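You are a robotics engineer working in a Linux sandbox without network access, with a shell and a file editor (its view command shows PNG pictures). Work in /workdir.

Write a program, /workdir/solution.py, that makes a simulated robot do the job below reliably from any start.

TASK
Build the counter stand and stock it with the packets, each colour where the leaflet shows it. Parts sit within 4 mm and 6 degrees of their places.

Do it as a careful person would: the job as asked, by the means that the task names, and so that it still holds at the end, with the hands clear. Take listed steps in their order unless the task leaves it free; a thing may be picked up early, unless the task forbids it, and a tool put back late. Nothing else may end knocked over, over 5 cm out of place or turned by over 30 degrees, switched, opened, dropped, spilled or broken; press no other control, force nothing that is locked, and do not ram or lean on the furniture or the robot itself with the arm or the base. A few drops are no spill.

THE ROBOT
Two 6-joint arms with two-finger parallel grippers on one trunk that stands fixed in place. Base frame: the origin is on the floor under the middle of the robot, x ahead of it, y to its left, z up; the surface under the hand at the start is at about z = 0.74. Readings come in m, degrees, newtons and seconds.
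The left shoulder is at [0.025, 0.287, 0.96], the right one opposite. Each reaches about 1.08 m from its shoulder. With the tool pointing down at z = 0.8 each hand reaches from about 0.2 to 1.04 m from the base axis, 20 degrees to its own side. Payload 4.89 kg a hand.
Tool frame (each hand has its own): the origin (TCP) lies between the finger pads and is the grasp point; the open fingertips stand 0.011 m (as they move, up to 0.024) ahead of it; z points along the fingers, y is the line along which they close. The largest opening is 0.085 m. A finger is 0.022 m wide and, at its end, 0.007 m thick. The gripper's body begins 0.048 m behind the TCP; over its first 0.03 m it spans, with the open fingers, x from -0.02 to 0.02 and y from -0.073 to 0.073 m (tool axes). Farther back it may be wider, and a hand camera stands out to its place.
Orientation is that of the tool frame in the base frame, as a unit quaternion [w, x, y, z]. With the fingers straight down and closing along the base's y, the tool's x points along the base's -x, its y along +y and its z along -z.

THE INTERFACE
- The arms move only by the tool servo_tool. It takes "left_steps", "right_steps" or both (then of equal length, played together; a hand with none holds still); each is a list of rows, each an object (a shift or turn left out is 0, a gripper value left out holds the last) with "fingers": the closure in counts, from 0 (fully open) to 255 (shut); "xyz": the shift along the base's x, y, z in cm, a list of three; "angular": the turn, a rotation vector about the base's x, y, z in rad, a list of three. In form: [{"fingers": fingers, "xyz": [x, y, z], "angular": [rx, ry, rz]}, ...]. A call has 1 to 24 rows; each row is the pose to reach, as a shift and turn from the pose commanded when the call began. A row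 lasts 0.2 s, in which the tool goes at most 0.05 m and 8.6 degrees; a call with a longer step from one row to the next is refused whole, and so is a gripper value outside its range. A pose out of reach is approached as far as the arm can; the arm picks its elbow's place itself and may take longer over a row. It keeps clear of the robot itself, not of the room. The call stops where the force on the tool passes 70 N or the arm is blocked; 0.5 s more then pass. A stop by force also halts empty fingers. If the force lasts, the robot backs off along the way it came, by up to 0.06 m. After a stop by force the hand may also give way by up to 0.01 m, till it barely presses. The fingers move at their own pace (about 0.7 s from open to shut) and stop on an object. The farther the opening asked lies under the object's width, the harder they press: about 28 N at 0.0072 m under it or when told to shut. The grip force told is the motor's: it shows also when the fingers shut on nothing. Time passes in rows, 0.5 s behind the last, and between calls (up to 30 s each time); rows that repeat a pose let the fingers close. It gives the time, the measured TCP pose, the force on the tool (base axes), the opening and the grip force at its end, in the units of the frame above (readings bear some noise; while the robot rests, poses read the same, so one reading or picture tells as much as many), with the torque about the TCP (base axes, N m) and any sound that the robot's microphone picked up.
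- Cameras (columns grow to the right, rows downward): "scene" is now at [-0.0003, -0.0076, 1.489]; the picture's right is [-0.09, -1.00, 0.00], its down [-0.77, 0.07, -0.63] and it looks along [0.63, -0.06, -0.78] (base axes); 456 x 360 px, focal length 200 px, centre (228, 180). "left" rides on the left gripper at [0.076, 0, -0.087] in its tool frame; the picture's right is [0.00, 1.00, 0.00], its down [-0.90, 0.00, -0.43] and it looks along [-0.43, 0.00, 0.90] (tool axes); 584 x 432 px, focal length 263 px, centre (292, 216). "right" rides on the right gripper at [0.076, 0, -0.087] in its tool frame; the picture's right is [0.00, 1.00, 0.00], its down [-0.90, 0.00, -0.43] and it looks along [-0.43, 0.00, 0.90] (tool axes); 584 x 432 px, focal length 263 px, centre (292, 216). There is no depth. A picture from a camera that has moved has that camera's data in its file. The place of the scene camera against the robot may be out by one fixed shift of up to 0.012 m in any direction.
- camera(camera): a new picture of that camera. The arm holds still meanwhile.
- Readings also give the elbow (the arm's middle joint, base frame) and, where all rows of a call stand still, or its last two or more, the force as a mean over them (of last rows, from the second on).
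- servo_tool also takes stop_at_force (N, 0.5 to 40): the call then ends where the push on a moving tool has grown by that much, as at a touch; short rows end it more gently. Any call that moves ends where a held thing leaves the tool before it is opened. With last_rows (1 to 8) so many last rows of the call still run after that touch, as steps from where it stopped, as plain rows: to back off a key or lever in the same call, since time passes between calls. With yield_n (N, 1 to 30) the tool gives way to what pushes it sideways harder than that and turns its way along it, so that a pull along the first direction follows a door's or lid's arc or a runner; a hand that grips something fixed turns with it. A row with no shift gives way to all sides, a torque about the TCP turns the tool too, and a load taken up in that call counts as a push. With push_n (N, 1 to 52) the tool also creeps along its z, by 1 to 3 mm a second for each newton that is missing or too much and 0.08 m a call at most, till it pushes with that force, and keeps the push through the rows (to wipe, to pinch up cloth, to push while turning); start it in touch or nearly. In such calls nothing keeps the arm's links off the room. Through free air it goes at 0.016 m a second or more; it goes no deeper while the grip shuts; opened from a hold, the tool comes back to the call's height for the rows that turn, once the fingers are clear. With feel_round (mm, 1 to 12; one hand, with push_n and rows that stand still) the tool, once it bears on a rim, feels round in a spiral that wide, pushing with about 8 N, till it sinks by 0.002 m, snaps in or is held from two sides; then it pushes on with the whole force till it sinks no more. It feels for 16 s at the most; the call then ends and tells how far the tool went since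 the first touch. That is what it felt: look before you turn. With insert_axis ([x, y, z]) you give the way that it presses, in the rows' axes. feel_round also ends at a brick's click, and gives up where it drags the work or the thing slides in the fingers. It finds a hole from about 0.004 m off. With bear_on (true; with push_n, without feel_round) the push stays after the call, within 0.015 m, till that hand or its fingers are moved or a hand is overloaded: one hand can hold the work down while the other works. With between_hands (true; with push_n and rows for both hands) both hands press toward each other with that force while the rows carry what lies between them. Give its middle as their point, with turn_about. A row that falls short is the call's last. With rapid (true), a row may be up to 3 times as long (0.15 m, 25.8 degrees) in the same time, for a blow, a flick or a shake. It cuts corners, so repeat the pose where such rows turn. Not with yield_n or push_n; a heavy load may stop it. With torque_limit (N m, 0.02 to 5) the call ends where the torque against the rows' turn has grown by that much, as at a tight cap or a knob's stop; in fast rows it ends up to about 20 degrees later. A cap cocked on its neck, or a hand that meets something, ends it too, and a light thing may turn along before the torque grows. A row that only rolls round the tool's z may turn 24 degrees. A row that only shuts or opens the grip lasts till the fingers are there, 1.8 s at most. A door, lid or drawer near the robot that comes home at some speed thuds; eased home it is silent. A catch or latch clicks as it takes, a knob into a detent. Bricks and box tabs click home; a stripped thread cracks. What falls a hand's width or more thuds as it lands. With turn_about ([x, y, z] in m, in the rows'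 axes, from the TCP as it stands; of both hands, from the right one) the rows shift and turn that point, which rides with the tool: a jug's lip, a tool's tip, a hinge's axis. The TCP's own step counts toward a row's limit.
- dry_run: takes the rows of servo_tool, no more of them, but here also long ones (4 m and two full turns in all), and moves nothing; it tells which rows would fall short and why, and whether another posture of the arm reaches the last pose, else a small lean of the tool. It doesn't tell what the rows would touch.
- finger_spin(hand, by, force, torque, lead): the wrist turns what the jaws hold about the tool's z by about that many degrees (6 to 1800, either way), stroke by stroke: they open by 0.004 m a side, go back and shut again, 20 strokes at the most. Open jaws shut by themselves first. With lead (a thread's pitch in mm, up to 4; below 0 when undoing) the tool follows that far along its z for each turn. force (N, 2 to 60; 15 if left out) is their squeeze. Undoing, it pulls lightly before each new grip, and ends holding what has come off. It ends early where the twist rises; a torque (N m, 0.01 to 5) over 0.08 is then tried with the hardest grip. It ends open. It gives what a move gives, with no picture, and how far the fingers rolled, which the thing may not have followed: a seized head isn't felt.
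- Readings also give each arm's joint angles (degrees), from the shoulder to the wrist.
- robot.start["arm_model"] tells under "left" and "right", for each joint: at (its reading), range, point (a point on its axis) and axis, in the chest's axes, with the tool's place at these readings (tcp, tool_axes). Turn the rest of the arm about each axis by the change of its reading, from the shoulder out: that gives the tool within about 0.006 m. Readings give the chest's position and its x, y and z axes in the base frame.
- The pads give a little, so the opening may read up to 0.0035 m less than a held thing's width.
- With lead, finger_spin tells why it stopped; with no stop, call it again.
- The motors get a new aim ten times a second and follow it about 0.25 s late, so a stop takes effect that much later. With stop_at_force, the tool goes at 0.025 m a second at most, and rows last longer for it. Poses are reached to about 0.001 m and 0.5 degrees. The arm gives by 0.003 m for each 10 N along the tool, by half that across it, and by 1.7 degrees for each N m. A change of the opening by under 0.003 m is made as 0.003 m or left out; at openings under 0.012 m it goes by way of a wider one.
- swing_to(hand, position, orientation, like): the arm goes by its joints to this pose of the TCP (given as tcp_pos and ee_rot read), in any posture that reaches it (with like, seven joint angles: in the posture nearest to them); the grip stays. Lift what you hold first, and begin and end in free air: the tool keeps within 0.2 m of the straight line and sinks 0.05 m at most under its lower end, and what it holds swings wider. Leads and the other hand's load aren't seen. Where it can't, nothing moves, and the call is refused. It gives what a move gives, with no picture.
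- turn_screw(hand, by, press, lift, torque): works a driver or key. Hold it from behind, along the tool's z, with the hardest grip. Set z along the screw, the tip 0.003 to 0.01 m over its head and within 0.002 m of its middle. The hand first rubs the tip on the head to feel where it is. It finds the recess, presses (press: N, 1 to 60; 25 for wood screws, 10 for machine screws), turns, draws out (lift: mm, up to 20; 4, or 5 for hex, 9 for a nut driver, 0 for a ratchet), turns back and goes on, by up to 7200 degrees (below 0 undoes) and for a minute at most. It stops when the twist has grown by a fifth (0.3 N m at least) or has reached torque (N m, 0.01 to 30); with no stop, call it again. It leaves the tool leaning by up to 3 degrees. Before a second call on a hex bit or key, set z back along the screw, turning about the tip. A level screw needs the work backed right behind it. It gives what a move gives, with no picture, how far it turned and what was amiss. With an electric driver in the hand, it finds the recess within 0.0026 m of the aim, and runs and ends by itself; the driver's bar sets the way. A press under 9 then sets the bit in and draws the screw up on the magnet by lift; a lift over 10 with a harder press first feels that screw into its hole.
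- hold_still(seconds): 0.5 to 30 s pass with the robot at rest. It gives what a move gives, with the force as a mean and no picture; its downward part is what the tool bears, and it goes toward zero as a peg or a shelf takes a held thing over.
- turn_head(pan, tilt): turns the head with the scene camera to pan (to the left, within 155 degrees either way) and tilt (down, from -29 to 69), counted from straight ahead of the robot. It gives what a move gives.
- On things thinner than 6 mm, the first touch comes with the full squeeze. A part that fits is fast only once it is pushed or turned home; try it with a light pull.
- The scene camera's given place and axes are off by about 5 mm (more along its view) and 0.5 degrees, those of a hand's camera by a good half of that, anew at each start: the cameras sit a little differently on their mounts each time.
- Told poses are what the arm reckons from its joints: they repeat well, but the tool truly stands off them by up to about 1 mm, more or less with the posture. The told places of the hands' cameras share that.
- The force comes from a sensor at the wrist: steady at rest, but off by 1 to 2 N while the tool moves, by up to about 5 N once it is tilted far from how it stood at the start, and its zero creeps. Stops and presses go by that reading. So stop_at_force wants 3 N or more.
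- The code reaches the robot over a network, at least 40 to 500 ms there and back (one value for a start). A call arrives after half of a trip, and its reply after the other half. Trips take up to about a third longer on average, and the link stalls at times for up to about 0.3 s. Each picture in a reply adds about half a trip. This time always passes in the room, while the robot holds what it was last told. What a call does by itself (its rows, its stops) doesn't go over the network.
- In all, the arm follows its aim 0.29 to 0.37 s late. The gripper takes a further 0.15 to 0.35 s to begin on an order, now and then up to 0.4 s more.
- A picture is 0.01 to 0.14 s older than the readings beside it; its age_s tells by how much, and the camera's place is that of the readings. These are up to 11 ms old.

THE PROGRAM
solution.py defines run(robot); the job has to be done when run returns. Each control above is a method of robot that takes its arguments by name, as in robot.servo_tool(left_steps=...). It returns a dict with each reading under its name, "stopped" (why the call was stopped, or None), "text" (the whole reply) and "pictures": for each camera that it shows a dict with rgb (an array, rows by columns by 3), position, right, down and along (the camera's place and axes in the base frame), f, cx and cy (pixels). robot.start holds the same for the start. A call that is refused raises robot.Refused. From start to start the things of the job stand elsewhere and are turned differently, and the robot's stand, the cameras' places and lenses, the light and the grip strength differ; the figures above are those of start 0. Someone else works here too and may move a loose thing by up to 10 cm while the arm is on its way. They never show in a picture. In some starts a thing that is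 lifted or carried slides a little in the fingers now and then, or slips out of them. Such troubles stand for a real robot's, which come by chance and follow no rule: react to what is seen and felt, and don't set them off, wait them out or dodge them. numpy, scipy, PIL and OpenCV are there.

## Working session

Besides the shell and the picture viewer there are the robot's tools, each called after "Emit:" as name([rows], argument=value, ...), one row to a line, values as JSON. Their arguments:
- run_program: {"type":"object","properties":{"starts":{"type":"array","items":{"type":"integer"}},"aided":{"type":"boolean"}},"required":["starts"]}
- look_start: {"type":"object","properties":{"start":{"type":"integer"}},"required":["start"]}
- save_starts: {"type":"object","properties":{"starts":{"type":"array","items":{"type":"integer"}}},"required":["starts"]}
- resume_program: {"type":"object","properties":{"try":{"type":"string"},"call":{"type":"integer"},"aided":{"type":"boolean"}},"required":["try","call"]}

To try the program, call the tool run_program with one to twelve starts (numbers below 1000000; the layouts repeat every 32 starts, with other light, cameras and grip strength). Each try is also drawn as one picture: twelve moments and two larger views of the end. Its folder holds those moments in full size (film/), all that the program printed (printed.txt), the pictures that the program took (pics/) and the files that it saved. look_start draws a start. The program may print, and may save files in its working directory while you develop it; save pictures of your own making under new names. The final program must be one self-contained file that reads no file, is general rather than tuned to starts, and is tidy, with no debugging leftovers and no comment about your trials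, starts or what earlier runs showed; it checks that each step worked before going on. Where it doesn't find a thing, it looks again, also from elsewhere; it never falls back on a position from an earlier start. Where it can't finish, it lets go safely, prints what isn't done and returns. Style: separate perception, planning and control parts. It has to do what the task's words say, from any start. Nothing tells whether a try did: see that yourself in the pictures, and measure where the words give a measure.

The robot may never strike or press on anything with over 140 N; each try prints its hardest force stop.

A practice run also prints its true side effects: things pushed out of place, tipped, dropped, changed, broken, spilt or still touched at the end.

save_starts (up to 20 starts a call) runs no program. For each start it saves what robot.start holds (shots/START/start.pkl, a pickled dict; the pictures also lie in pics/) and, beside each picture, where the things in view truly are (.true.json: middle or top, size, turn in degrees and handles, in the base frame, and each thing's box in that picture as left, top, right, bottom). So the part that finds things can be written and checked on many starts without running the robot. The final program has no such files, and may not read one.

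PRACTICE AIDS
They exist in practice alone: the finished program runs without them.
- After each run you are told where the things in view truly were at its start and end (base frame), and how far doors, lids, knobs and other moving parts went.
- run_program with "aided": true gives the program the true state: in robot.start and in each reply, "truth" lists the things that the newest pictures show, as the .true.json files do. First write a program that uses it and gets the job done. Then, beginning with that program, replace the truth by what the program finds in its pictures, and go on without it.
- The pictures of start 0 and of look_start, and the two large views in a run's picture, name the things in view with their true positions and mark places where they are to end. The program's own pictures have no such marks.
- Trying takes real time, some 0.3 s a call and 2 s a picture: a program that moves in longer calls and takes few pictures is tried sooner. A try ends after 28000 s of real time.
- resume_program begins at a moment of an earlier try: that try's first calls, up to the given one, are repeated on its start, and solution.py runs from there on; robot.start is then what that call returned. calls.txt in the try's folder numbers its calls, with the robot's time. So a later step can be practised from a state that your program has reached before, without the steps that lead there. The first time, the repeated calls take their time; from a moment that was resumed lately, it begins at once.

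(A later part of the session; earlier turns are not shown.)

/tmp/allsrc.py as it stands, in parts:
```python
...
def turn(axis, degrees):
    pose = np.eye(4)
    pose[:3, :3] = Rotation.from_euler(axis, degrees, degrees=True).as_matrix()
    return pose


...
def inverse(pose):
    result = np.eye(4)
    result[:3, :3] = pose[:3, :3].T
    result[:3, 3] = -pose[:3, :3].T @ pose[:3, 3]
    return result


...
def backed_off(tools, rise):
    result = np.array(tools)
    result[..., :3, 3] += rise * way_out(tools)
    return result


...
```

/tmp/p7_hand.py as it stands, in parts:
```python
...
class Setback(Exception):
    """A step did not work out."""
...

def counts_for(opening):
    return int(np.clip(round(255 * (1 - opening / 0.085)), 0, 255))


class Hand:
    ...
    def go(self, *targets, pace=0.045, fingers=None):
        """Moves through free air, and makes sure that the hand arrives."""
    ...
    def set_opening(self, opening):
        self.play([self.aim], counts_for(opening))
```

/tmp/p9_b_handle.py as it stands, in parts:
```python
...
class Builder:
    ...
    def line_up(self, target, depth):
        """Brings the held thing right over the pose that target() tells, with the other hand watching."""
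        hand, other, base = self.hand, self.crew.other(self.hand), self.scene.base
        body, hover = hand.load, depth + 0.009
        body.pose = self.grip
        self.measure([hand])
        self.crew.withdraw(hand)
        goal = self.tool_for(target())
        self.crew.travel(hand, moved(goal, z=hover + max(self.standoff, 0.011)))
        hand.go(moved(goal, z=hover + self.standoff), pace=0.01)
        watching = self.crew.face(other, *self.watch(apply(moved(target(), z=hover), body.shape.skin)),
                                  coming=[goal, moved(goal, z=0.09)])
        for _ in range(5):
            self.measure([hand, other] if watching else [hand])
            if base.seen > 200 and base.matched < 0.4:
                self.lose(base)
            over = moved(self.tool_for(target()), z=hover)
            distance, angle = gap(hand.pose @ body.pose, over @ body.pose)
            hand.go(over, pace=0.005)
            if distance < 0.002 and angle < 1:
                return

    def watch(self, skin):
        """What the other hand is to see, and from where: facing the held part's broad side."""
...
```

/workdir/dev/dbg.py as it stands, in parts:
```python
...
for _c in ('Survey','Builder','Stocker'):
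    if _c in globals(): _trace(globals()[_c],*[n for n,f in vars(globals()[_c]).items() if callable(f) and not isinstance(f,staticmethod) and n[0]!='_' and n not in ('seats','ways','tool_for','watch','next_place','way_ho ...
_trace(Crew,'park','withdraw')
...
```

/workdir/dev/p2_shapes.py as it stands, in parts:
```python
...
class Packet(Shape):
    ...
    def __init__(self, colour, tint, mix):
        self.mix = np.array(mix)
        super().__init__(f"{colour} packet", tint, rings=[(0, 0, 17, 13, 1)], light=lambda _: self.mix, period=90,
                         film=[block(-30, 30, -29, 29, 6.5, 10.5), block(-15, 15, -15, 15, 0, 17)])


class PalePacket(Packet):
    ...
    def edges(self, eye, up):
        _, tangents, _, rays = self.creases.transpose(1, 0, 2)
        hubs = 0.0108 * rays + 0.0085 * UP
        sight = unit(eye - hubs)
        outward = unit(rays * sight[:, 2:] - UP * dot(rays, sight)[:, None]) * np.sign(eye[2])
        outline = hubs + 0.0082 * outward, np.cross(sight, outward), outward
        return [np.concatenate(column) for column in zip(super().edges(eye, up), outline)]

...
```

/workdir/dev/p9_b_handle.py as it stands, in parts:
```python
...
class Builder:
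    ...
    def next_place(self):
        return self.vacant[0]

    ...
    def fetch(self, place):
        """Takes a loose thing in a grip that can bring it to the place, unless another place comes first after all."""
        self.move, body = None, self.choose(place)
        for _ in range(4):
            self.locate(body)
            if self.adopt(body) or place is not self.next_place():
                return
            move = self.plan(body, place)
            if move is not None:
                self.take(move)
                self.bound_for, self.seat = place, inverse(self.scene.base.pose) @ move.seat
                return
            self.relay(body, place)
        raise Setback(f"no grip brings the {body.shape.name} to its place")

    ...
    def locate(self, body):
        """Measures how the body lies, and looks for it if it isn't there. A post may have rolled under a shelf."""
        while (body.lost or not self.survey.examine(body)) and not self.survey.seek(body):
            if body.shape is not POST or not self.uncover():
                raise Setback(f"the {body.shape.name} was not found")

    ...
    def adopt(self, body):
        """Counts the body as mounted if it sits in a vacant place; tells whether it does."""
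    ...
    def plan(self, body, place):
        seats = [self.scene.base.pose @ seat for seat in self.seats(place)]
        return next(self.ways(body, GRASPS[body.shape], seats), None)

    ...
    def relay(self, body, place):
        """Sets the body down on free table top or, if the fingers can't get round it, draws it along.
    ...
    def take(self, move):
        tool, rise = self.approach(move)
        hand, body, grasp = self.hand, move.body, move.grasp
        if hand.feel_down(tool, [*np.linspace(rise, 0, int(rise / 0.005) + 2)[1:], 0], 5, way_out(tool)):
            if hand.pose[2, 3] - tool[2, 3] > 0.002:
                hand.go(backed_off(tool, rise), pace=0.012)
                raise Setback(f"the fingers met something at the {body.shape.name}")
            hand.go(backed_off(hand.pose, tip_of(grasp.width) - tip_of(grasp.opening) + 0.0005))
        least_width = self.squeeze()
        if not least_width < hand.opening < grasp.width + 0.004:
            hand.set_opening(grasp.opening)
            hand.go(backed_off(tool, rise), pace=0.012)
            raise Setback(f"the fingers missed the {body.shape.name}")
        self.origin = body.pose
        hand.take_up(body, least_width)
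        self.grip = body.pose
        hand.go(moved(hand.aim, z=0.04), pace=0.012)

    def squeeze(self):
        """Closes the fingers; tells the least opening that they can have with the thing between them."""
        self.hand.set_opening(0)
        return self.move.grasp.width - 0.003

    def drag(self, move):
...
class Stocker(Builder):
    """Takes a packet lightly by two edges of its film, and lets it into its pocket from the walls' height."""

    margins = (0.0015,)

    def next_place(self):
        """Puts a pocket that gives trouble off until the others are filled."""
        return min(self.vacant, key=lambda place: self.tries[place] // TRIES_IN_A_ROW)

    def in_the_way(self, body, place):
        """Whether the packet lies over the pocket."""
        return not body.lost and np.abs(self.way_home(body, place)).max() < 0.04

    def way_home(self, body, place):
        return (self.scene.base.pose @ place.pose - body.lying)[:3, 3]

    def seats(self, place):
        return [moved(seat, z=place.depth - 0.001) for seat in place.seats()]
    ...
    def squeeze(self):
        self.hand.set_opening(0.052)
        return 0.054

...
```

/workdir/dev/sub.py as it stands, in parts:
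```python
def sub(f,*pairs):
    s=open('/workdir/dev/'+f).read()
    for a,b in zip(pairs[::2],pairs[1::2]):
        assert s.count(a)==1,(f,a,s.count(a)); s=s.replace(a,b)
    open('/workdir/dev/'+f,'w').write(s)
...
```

View /workdir/dev/a.png

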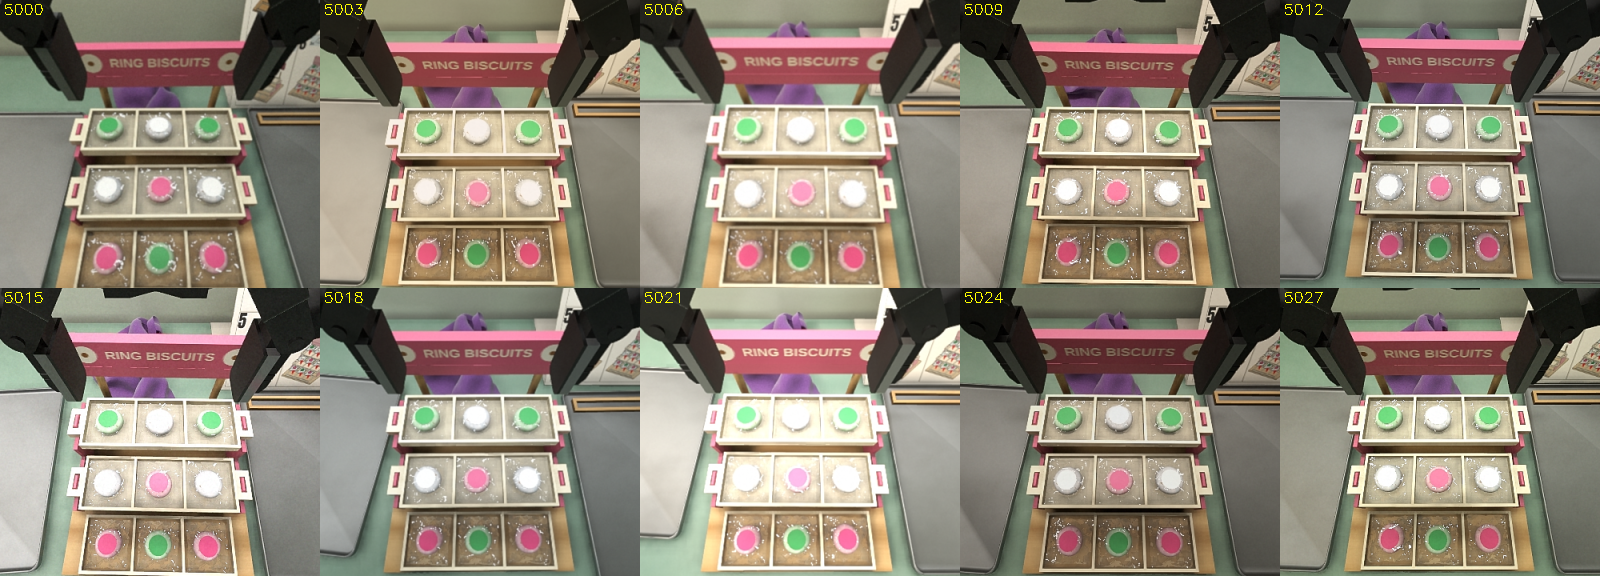

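View /workdir/dev/b.png

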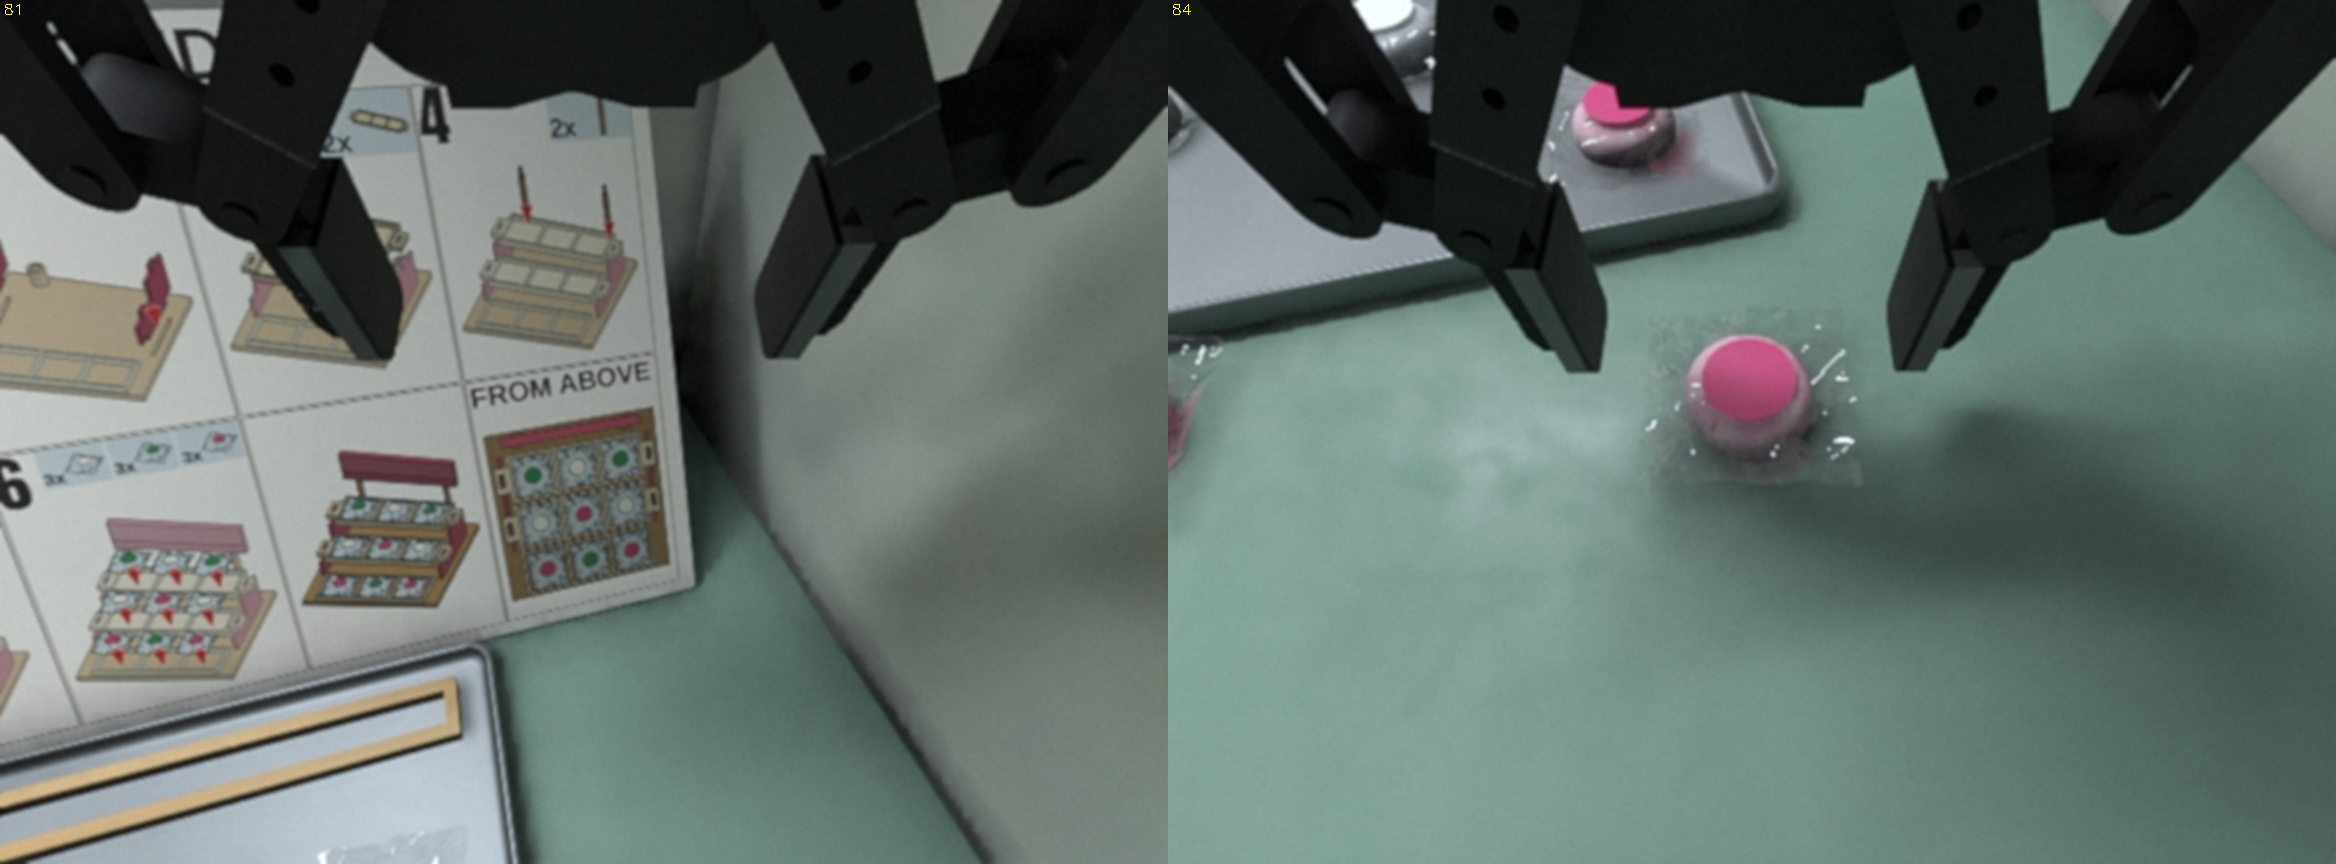

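```bash
cd /workdir/dev; cat > /tmp/ed.py <<'E'
exec(open('/workdir/dev/sub.py').read())
sub('p2_shapes.py','light=lambda _: self.mix, period=90,','light=lambda _: self.mix, period=180,',
'''        _, tangents, _, rays = self.creases.transpose(1, 0, 2)
''','''        rays = self.creases[:, 3]
''')
sub('p7_hand.py','''def counts_for(''','''class Misjudged(Setback):
    """A grip has shown that a thing lies otherwise than it looked."""


def counts_for(''')
sub('p9_b_handle.py',
'''        for _ in range(4):
            self.locate(body)
            if self.adopt(body) or place is not self.next_place():
                return
            move = self.plan(body, place)
            if move is not None:
                self.take(move)
                self.bound_for, self.seat = place, inverse(self.scene.base.pose) @ move.seat
                return
            self.relay(body, place)
''','''        for _ in range(5):
            self.locate(body)
            if self.adopt(body) or place is not self.next_place():
                return
            with suppress(Misjudged):
                if move := self.plan(body, place):
                    self.take(move)
                    self.bound_for, self.seat = place, inverse(self.scene.base.pose) @ move.seat
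                    return
                self.relay(body, place)
''',
'''        least_width = self.squeeze()
        if not least_width < hand.opening < grasp.width + 0.004:
            hand.set_opening(grasp.opening)
            hand.go(backed_off(tool, rise), pace=0.012)
            raise Setback(f"the fingers missed the {body.shape.name}")
''','''        try:
            least_width = self.squeeze(body, grasp)
        except Setback:
            hand.set_opening(grasp.opening)
            hand.go(backed_off(tool, rise), pace=0.012)
            raise
''',
'''    def squeeze(self):
        """Closes the fingers; tells the least opening that they can have with the thing between them."""
        self.hand.set_opening(0)
        return self.move.grasp.width - 0.003
''','''    def squeeze(self, body, grasp):
        """Closes the fingers on the body; tells the least opening that they can have with it between them."""
        return self.close_on(body, 0, grasp.width - 0.003, grasp.width + 0.004)

    def close_on(self, body, opening, least_width, most_width):
        self.hand.set_opening(opening)
        if not least_width < self.hand.opening < most_width:
            raise Setback(f"the fingers missed the {body.shape.name}")
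        return least_width
''',
'''    def squeeze(self):
        self.hand.set_opening(0.052)
        return 0.054
''','''    def squeeze(self, body, grasp):
        """The film is 2 mm longer one way than the other, which the opening tells and the pictures don't."""
        least_width = self.close_on(body, 0.052, 0.054, 0.063)
        if (self.hand.opening > 0.059) != (grasp.width > 0.059) and self.misjudged[body] < 2:
            self.misjudged[body] += 1
            body.pose = body.pose @ turn("z", 90)
            raise Misjudged(f"the {body.shape.name} lies crosswise")
        return least_width
''',
'''    margins = (0.0015,)

''','''    margins = (0.0015,)

    def __init__(self, crew, survey):
        super().__init__(crew, survey)
        self.misjudged = Counter()

''')
sub('dbg.py',"'off_middle',","'off_middle','close_on',")
E
python3 /tmp/ed.py; ./mk.sh e0.py; cat ../runs/03[1-3]*/log.txt | grep " f 99 " | grep -o "w [0-9.]*" | sort -k2 -n | awk '{printf "%.0f\n",$2*2}' | uniq -c | awk '{printf "%.1f:%d ",$2/2,$1}'
```

```text
0.0:99 0.5:2 1.0:1 2.0:2 3.0:6 3.5:1 4.0:14 4.5:1 5.0:10 6.0:4 7.0:3 8.0:2 8.5:1 10.0:1 11.0:1 16.0:1 17.0:1 19.0:1 20.0:1 27.0:1 42.0:1 43.0:1 44.0:1 52.0:4 57.0:69 57.5:61 58.0:7 60.0:9 60.5:13 61.0:5 61.5:1 62.5:1 65.0:1 69.0:1 70.0:1 81.0:1 82.5:1 86.0:1 88.0:2 89.0:2 
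```

Emit:
run_program(starts=[5009,5003,5012], aided=true)

```text
start 5009: the program ran to its end; ended at 1093 s after 569 calls; force stops 0; side effects: none; picture: runs/035_start5009/film.png
truly, at the start (base frame, m): stand base middle [0.714, -0.015, 0.761], turned -90.0 degrees; stepped side middle [0.66, 0.437, 0.791], turned -90.0 degrees; pocket shelf middle [0.72, 0.313, 0.751], turned 0.0 degrees; sign post middle [0.81, 0.437, 0.81], turned -90.0 degrees; stepped side middle [0.66, 0.397, 0.791], turned -90.0 degrees; pocket shelf middle [0.72, 0.21, 0.751], turned 0.0 degrees; header sign middle [0.855, -0.315, 0.774], turned -90.0 degrees; shop packet middle [0.608, -0.483, 0.75], turned 103.0 degrees; shop packet middle [0.779, -0.23, 0.753], turned -90.0 degrees; shop packet middle [0.454, -0.371, 0.749], turned 69.0 degrees; shop packet middle [0.707, -0.413, 0.753], turned 179.0 degrees; shop packet middle [0.615, -0.23, 0.753], turned -90.0 degrees; shop packet middle [0.697, -0.315, 0.753], turned -85.0 degrees; shop packet middle [0.794, -0.415, 0.753], turned -20.0 degrees; shop packet middle [0.697, -0.23, 0.753], turned -90.0 degrees; shop packet middle [0.779, -0.315, 0.753], turned -85.0 degrees
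truly, at the end (base frame, m): stand base middle [0.715, -0.015, 0.761], turned -90.0 degrees; stepped side middle [0.739, 0.101, 0.79], turned -90.0 degrees; pocket shelf middle [0.777, -0.016, 0.831], turned -90.0 degrees; sign post middle [0.835, 0.069, 0.82], turned -90.0 degrees; stepped side middle [0.737, -0.133, 0.79], turned -90.0 degrees; pocket shelf middle [0.7, -0.016, 0.796], turned 90.0 degrees; sign post middle [0.834, -0.102, 0.82], turned -109.0 degrees; header sign middle [0.834, -0.017, 0.899], turned -90.0 degrees; shop packet middle [0.621, 0.054, 0.763], turned 89.0 degrees; shop packet middle [0.775, -0.083, 0.837], turned -91.0 degrees; shop packet middle [0.62, -0.085, 0.763], turned 89.0 degrees; shop packet middle [0.7, 0.053, 0.802], turned 90.0 degrees; shop packet middle [0.698, -0.014, 0.802], turned -89.0 degrees; shop packet middle [0.777, -0.014, 0.837], turned -91.0 degrees; shop packet middle [0.777, 0.053, 0.837], turned -89.0 degrees; shop packet middle [0.699, -0.083, 0.802], turned -89.0 degrees
177 lower shelf: the shelf is not where it was
1093 The stand is built and stocked.

start 5003: the program ran to its end; ended at 1307 s after 580 calls; force stops 0; side effects: none; picture: runs/035_start5003/film.png
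truly, at the start (base frame, m): stand base middle [0.655, -0.215, 0.761], turned -90.0 degrees; stepped side middle [0.621, 0.226, 0.791], turned -91.0 degrees; pocket shelf middle [0.66, 0.116, 0.751], turned 173.0 degrees; sign post middle [0.77, 0.222, 0.81], turned -91.0 degrees; stepped side middle [0.62, 0.186, 0.791], turned -91.0 degrees; pocket shelf middle [0.675, -0.002, 0.751], turned -1.0 degrees; sign post middle [0.769, 0.182, 0.81], turned -91.0 degrees; header sign middle [0.805, -0.515, 0.774], turned -90.0 degrees; shop packet middle [0.55, -0.418, 0.753], turned 96.0 degrees; shop packet middle [0.729, -0.429, 0.753], turned -90.0 degrees; shop packet middle [0.555, -0.604, 0.753], turned -137.0 degrees; shop packet middle [0.647, -0.599, 0.753], turned -95.0 degrees; shop packet middle [0.423, -0.497, 0.749], turned -169.0 degrees; shop packet middle [0.647, -0.514, 0.753], turned -85.0 degrees; shop packet middle [0.729, -0.599, 0.753], turned -95.0 degrees; shop packet middle [0.647, -0.429, 0.753], turned -90.0 degrees
truly, at the end (base frame, m): stand base middle [0.655, -0.215, 0.761], turned -90.0 degrees; stepped side middle [0.678, -0.098, 0.79], turned -90.0 degrees; pocket shelf middle [0.717, -0.215, 0.831], turned 90.0 degrees; sign post middle [0.775, -0.129, 0.82], turned -92.0 degrees; stepped side middle [0.678, -0.332, 0.79], turned -90.0 degrees; pocket shelf middle [0.64, -0.214, 0.796], turned -90.0 degrees; sign post middle [0.775, -0.3, 0.82], turned -92.0 degrees; header sign middle [0.774, -0.214, 0.899], turned -90.0 degrees; shop packet middle [0.561, -0.145, 0.763], turned 90.0 degrees; shop packet middle [0.716, -0.284, 0.837], turned -89.0 degrees; shop packet middle [0.639, -0.214, 0.802], turned -88.0 degrees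; shop packet middle [0.717, -0.212, 0.837], turned -90.0 degrees; shop packet middle [0.561, -0.284, 0.763], turned -90.0 degrees; shop packet middle [0.638, -0.284, 0.802], turned -90.0 degrees; shop packet middle [0.717, -0.143, 0.837], turned -89.0 degrees; shop packet middle [0.639, -0.143, 0.802], turned -90.0 degrees
1307 The stand is built and stocked.

start 5012: the program ran to its end; ended at 990 s after 528 calls; force stops 0; side effects: none; picture: runs/035_start5012/film.png
truly, at the start (base frame, m): stand base middle [0.655, -0.115, 0.761], turned -90.0 degrees; stepped side middle [0.61, 0.337, 0.791], turned -90.0 degrees; pocket shelf middle [0.646, 0.216, 0.751], turned 163.0 degrees; sign post middle [0.76, 0.337, 0.81], turned -90.0 degrees; stepped side middle [0.61, 0.297, 0.791], turned -90.0 degrees; pocket shelf middle [0.67, 0.11, 0.751], turned 0.0 degrees; sign post middle [0.76, 0.297, 0.81], turned -90.0 degrees; header sign middle [0.805, -0.415, 0.774], turned -90.0 degrees; shop packet middle [0.456, -0.577, 0.749], turned -42.0 degrees; shop packet middle [0.729, -0.329, 0.753], turned -90.0 degrees; shop packet middle [0.547, -0.443, 0.753], turned 8.0 degrees; shop packet middle [0.647, -0.499, 0.753], turned -95.0 degrees; shop packet middle [0.547, -0.364, 0.753], turned -82.0 degrees; shop packet middle [0.647, -0.414, 0.753], turned -85.0 degrees; shop packet middle [0.729, -0.499, 0.753], turned -95.0 degrees; shop packet middle [0.647, -0.329, 0.753], turned -90.0 degrees
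truly, at the end (base frame, m): stand base middle [0.655, -0.115, 0.761], turned -90.0 degrees; stepped side middle [0.678, 0.002, 0.79], turned -90.0 degrees; pocket shelf middle [0.718, -0.115, 0.831], turned 90.0 degrees; sign post middle [0.775, -0.029, 0.82], turned -90.0 degrees; stepped side middle [0.679, -0.232, 0.79], turned -90.0 degrees; pocket shelf middle [0.639, -0.115, 0.796], turned -90.0 degrees; sign post middle [0.775, -0.2, 0.82], turned -150.0 degrees; header sign middle [0.774, -0.114, 0.899], turned -90.0 degrees; shop packet middle [0.561, -0.184, 0.763], turned -90.0 degrees; shop packet middle [0.715, -0.184, 0.837], turned -90.0 degrees; shop packet middle [0.639, -0.114, 0.802], turned -90.0 degrees; shop packet middle [0.717, -0.113, 0.837], turned -90.0 degrees; shop packet middle [0.561, -0.044, 0.763], turned -90.0 degrees; shop packet middle [0.639, -0.184, 0.802], turned -88.0 degrees; shop packet middle [0.716, -0.043, 0.837], turned -90.0 degrees; shop packet middle [0.639, -0.043, 0.802], turned -91.0 degrees
990 The stand is built and stocked.
```

```bash
cd /workdir; ls dev | head -80; wc -l solution.py dev/p*.py; cat dev/mk.sh
```

```text
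a.png
am.txt
b.png
bak21
bak22
bak23
bak24
bak25
bak26
cal0.pkl
dbg.py
devlib.py
ds.py
e0.py
e1.py
e2.py
e20.py
e3.py
e4.py
e5.py
e6.py
e7.py
e_drop.py
e_onbase.py
e_post.py
explib.py
feel.py
grips.py
kin0.py
m0.png
m1.png
mk.sh
moves.py
old14
p1_geometry.py
p2_shapes.py
p3_fit.py
p4_find.py
p4_packets.py
p5_kin.py
p6_plan.py
p7_hand.py
p8_crew.py
p9_a_survey.py
p9_b_handle.py
slides.py
sub.py
t.py
t1.py
t10.py
t2.py
t3.py
t4.py
t5.py
t5b.py
t6.py
t7.py
t8.py
t9.py
t_end.py
t_ev.py
t_ex.py
t_ex2.py
t_fin.py
t_idp.py
t_pk.py
t_pm.py
t_post.py
t_rec.py
t_seek.py
t_slip.py
t_table.py
tab.py
tr.py
up.py
  2567 solution.py
    93 dev/p1_geometry.py
   282 dev/p2_shapes.py
   372 dev/p3_fit.py
   219 dev/p4_find.py
   124 dev/p4_packets.py
    81 dev/p5_kin.py
   239 dev/p6_plan.py
   108 dev/p7_hand.py
   212 dev/p8_crew.py
   193 dev/p9_a_survey.py
   546 dev/p9_b_handle.py
  5036 total
#!/bin/bash
# mk.sh [experiment]: builds solution.py, with the hooks and an experiment if given
cd /workdir/dev
if [ -n "$1" ]; then cat p[0-9]_*.py dbg.py "$@" > ../solution.py; else cat p[0-9]_*.py > ../solution.py; fi
python3 -c "import ast;ast.parse(open('/workdir/solution.py').read())"
```

```bash
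cd /workdir; grep -n "not where it was" -B25 -A25 runs/035_start5009/log.txt | cut -c1-220 | head -120
```

```text
191- 161.0 #78   L 6 f None  (754.2 101.7 879.0 yaw -0.3 lean 0.9) d [-0.1  -0.5  -1.24] F [0.4 1.  0.5] w 28.1 g 0.0
192- 161.0 #79    view 29 left
193- 161.0 #80    view 30 right
194- 161.0 #80    fit [29, 30] 0.1s
195- 161.0 #80        base  (715.4 -15.7 739.9 yaw -0.4 lean 0.1) by [ 0.08  0.12  0.31 -0.02  0.   -0.08] seen 742 m 0.85
196- 161.0 #80        side  (23.6 -117.4 1.5 yaw -0.2 lean 0.7) by [-0.03 -0.1   0.04 -0.01 -0.01 -0.05] seen 21 m 1.00
197- 161.0 #80        side  (22.9 117.2 1.9 yaw 0.3 lean 0.4) by [-0.06  0.21  0.28  0.39 -0.18  0.28] seen 336 m 0.87
198- 161.0 #80 FILL lower shelf
199- 161.0 #80 GRIP_SERVES lower shelf
200- 161.0 #80 FETCH lower shelf
201- 161.0 #80 EXAMINE shelf
202- 161.0 #80 PARK right
203- 165.8 #81   R 16 f None  (439.7 -395.0 1039.9 yaw 0.1 lean 0.3) d [-0.3 -0.  -0.1] F [0.3 0.2 0. ] w 85.1 g 0.0
204- 168.9 #82   L 9 f 0  (676.0 168.8 902.1 yaw 45.3 lean 20.7) d [ 0.22 -0.04  0.02] F [ 0.5 -0.1  0.4] w 85.1 g 0.1
205- 168.9 #83    view 31 left
206- 173.7 #84   L 16 f 0  (674.9 250.4 901.8 yaw -45.0 lean 21.1) d [-0.88 -0.19 -0.28] F [0.7 0.4 0. ] w 85.1 g 0.0
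207- 173.7 #85    view 32 left
208- 173.7 #85    wide [31, 32] 0.1s shelf  (720.6 209.9 743.0 yaw -90.0 lean 0.1) by [ 0.09  0.06 -0.68  0.02  0.05 -0.01] seen 1159 m 0.86
209- 173.7 #85    fit [31, 32] 0.1s
210- 173.7 #85        shelf  (720.7 209.8 743.7 yaw -90.0 lean 0.0) by [ 0.01  0.09 -0.05  0.01  0.02  0.  ] seen 1170 m 0.85
211- 173.7 #85 TAKE 
212- 176.8 #86   L 9 f 177  (685.5 209.8 801.2 yaw -89.7 lean 0.2) d [-0.16 -0.02 -0.4 ] F [0.4 1.  0.8] w 26.5 g 0.0
213- 176.8 #87    view 33 left
214- 176.8 #87    fit [33] 0.0s
215- 176.8 #87        shelf  (717.8 206.6 743.7 yaw -90.4 lean 0.0) by [ 3.2  -2.88  0.01 -0.02 -0.02 -0.43] seen 553 m 0.09
216: 176.8 #87   !! take Setback('the shelf is not where it was')
217: 176.8 #87   !! fetch Setback('the shelf is not where it was')
218: 176.8 #87   !! fill Setback('the shelf is not where it was')
219: 176.8 #87 PRINT lower shelf: the shelf is not where it was
220- 176.8 #87 RECOVER
221- 176.8 #87 PARK right
222- 178.4 #88   R 2 f None  (439.8 -394.9 1039.9 yaw 0.1 lean 0.3) d [-0.2  0.1 -0.1] F [ 0.3 -0.2 -0.2] w 85.1 g 0.0
223- 178.4 #88 WITHDRAW left
224- 178.4 #88 SEEK shelf
225- 182.1 #89   L 14 f 0  (690.0 157.5 909.4 yaw -0.3 lean 13.0) d [ 0.34 -0.03 -0.47] F [ 0.1  0.9 -0.1] w 85.1 g 0.0
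226- 185.6 #90   L 13 f 0  (692.8 114.3 999.8 yaw 75.2 lean 18.2) d [-0.22  0.09  0.07] F [-0.6  0.3  0. ] w 85.1 g 0.1
227- 185.6 #91    view 34 left
228- 189.3 #92   L 13 f 0  (622.6 206.9 999.6 yaw 0.0 lean 18.1) d [ 0.5   0.26 -0.13] F [0.6 0.6 0.2] w 85.1 g 0.0
229- 189.3 #93    view 35 left
230- 193.1 #94   L 13 f 0  (693.0 298.9 999.7 yaw -75.1 lean 18.1) d [-0.02 -0.17 -0.03] F [0.6 1.5 0.4] w 85.1 g 0.1
231- 193.1 #95    view 36 left
232- 197.0 #96   L 14 f 0  (765.6 206.8 1014.7 yaw -0.0 lean 17.1) d [ 0.16  0.16 -0.18] F [-0.3  1.4  1.3] w 85.1 g 0.1
233- 197.0 #97    view 37 left
234- 197.0 #97 IDENTIFY shelf  
235- 197.0 #97    find shelf [34, 35, 36, 37] 1.7s [('(699.4 231.9 743.3 yaw 90.3 lean 0.2)', np.float64(0.89)), ('(699.4 241.9 755.3 yaw -91.8 lean 23.9)', np.float64(0.41))] guesses [0.93, 0.93, 0.92, 0.91, 0.9, 0.89, 
236- 197.0 #97    tumbled [34, 35, 36, 37] 0.4s shelf (699.3 231.5 743.0 yaw 90.3 lean 0.1) seen 2270 m 0.88
237- 197.0 #97    tumbled [34, 35, 36, 37] 4.4s shelf (699.3 231.6 755.3 yaw -89.7 lean 0.5) seen 1115 m 0.87
238- 197.0 #97 EXAMINE shelf
239- 210.1 #98   L 11 f 0  (662.3 190.7 902.4 yaw 44.8 lean 20.9) d [ 0.01 -0.19  0.32] F [-0.1  0.7  0.5] w 85.1 g 0.0
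240- 210.1 #99    view 38 left
241- 214.9 #100   L 16 f 0  (662.3 272.4 902.3 yaw -44.8 lean 21.0) d [ 0.01 -0.24  0.22] F [ 0.4  0.9 -0.1] w 85.1 g 0.0
242- 214.9 #101    view 39 left
243- 214.9 #101    wide [38, 39] 0.1s shelf  (699.2 231.5 743.2 yaw 90.3 lean 0.1) by [-0.03  0.13 -0.48  0.01 -0.11  0.03] seen 1180 m 0.86
244- 214.9 #101    fit [38, 39] 0.1s
```

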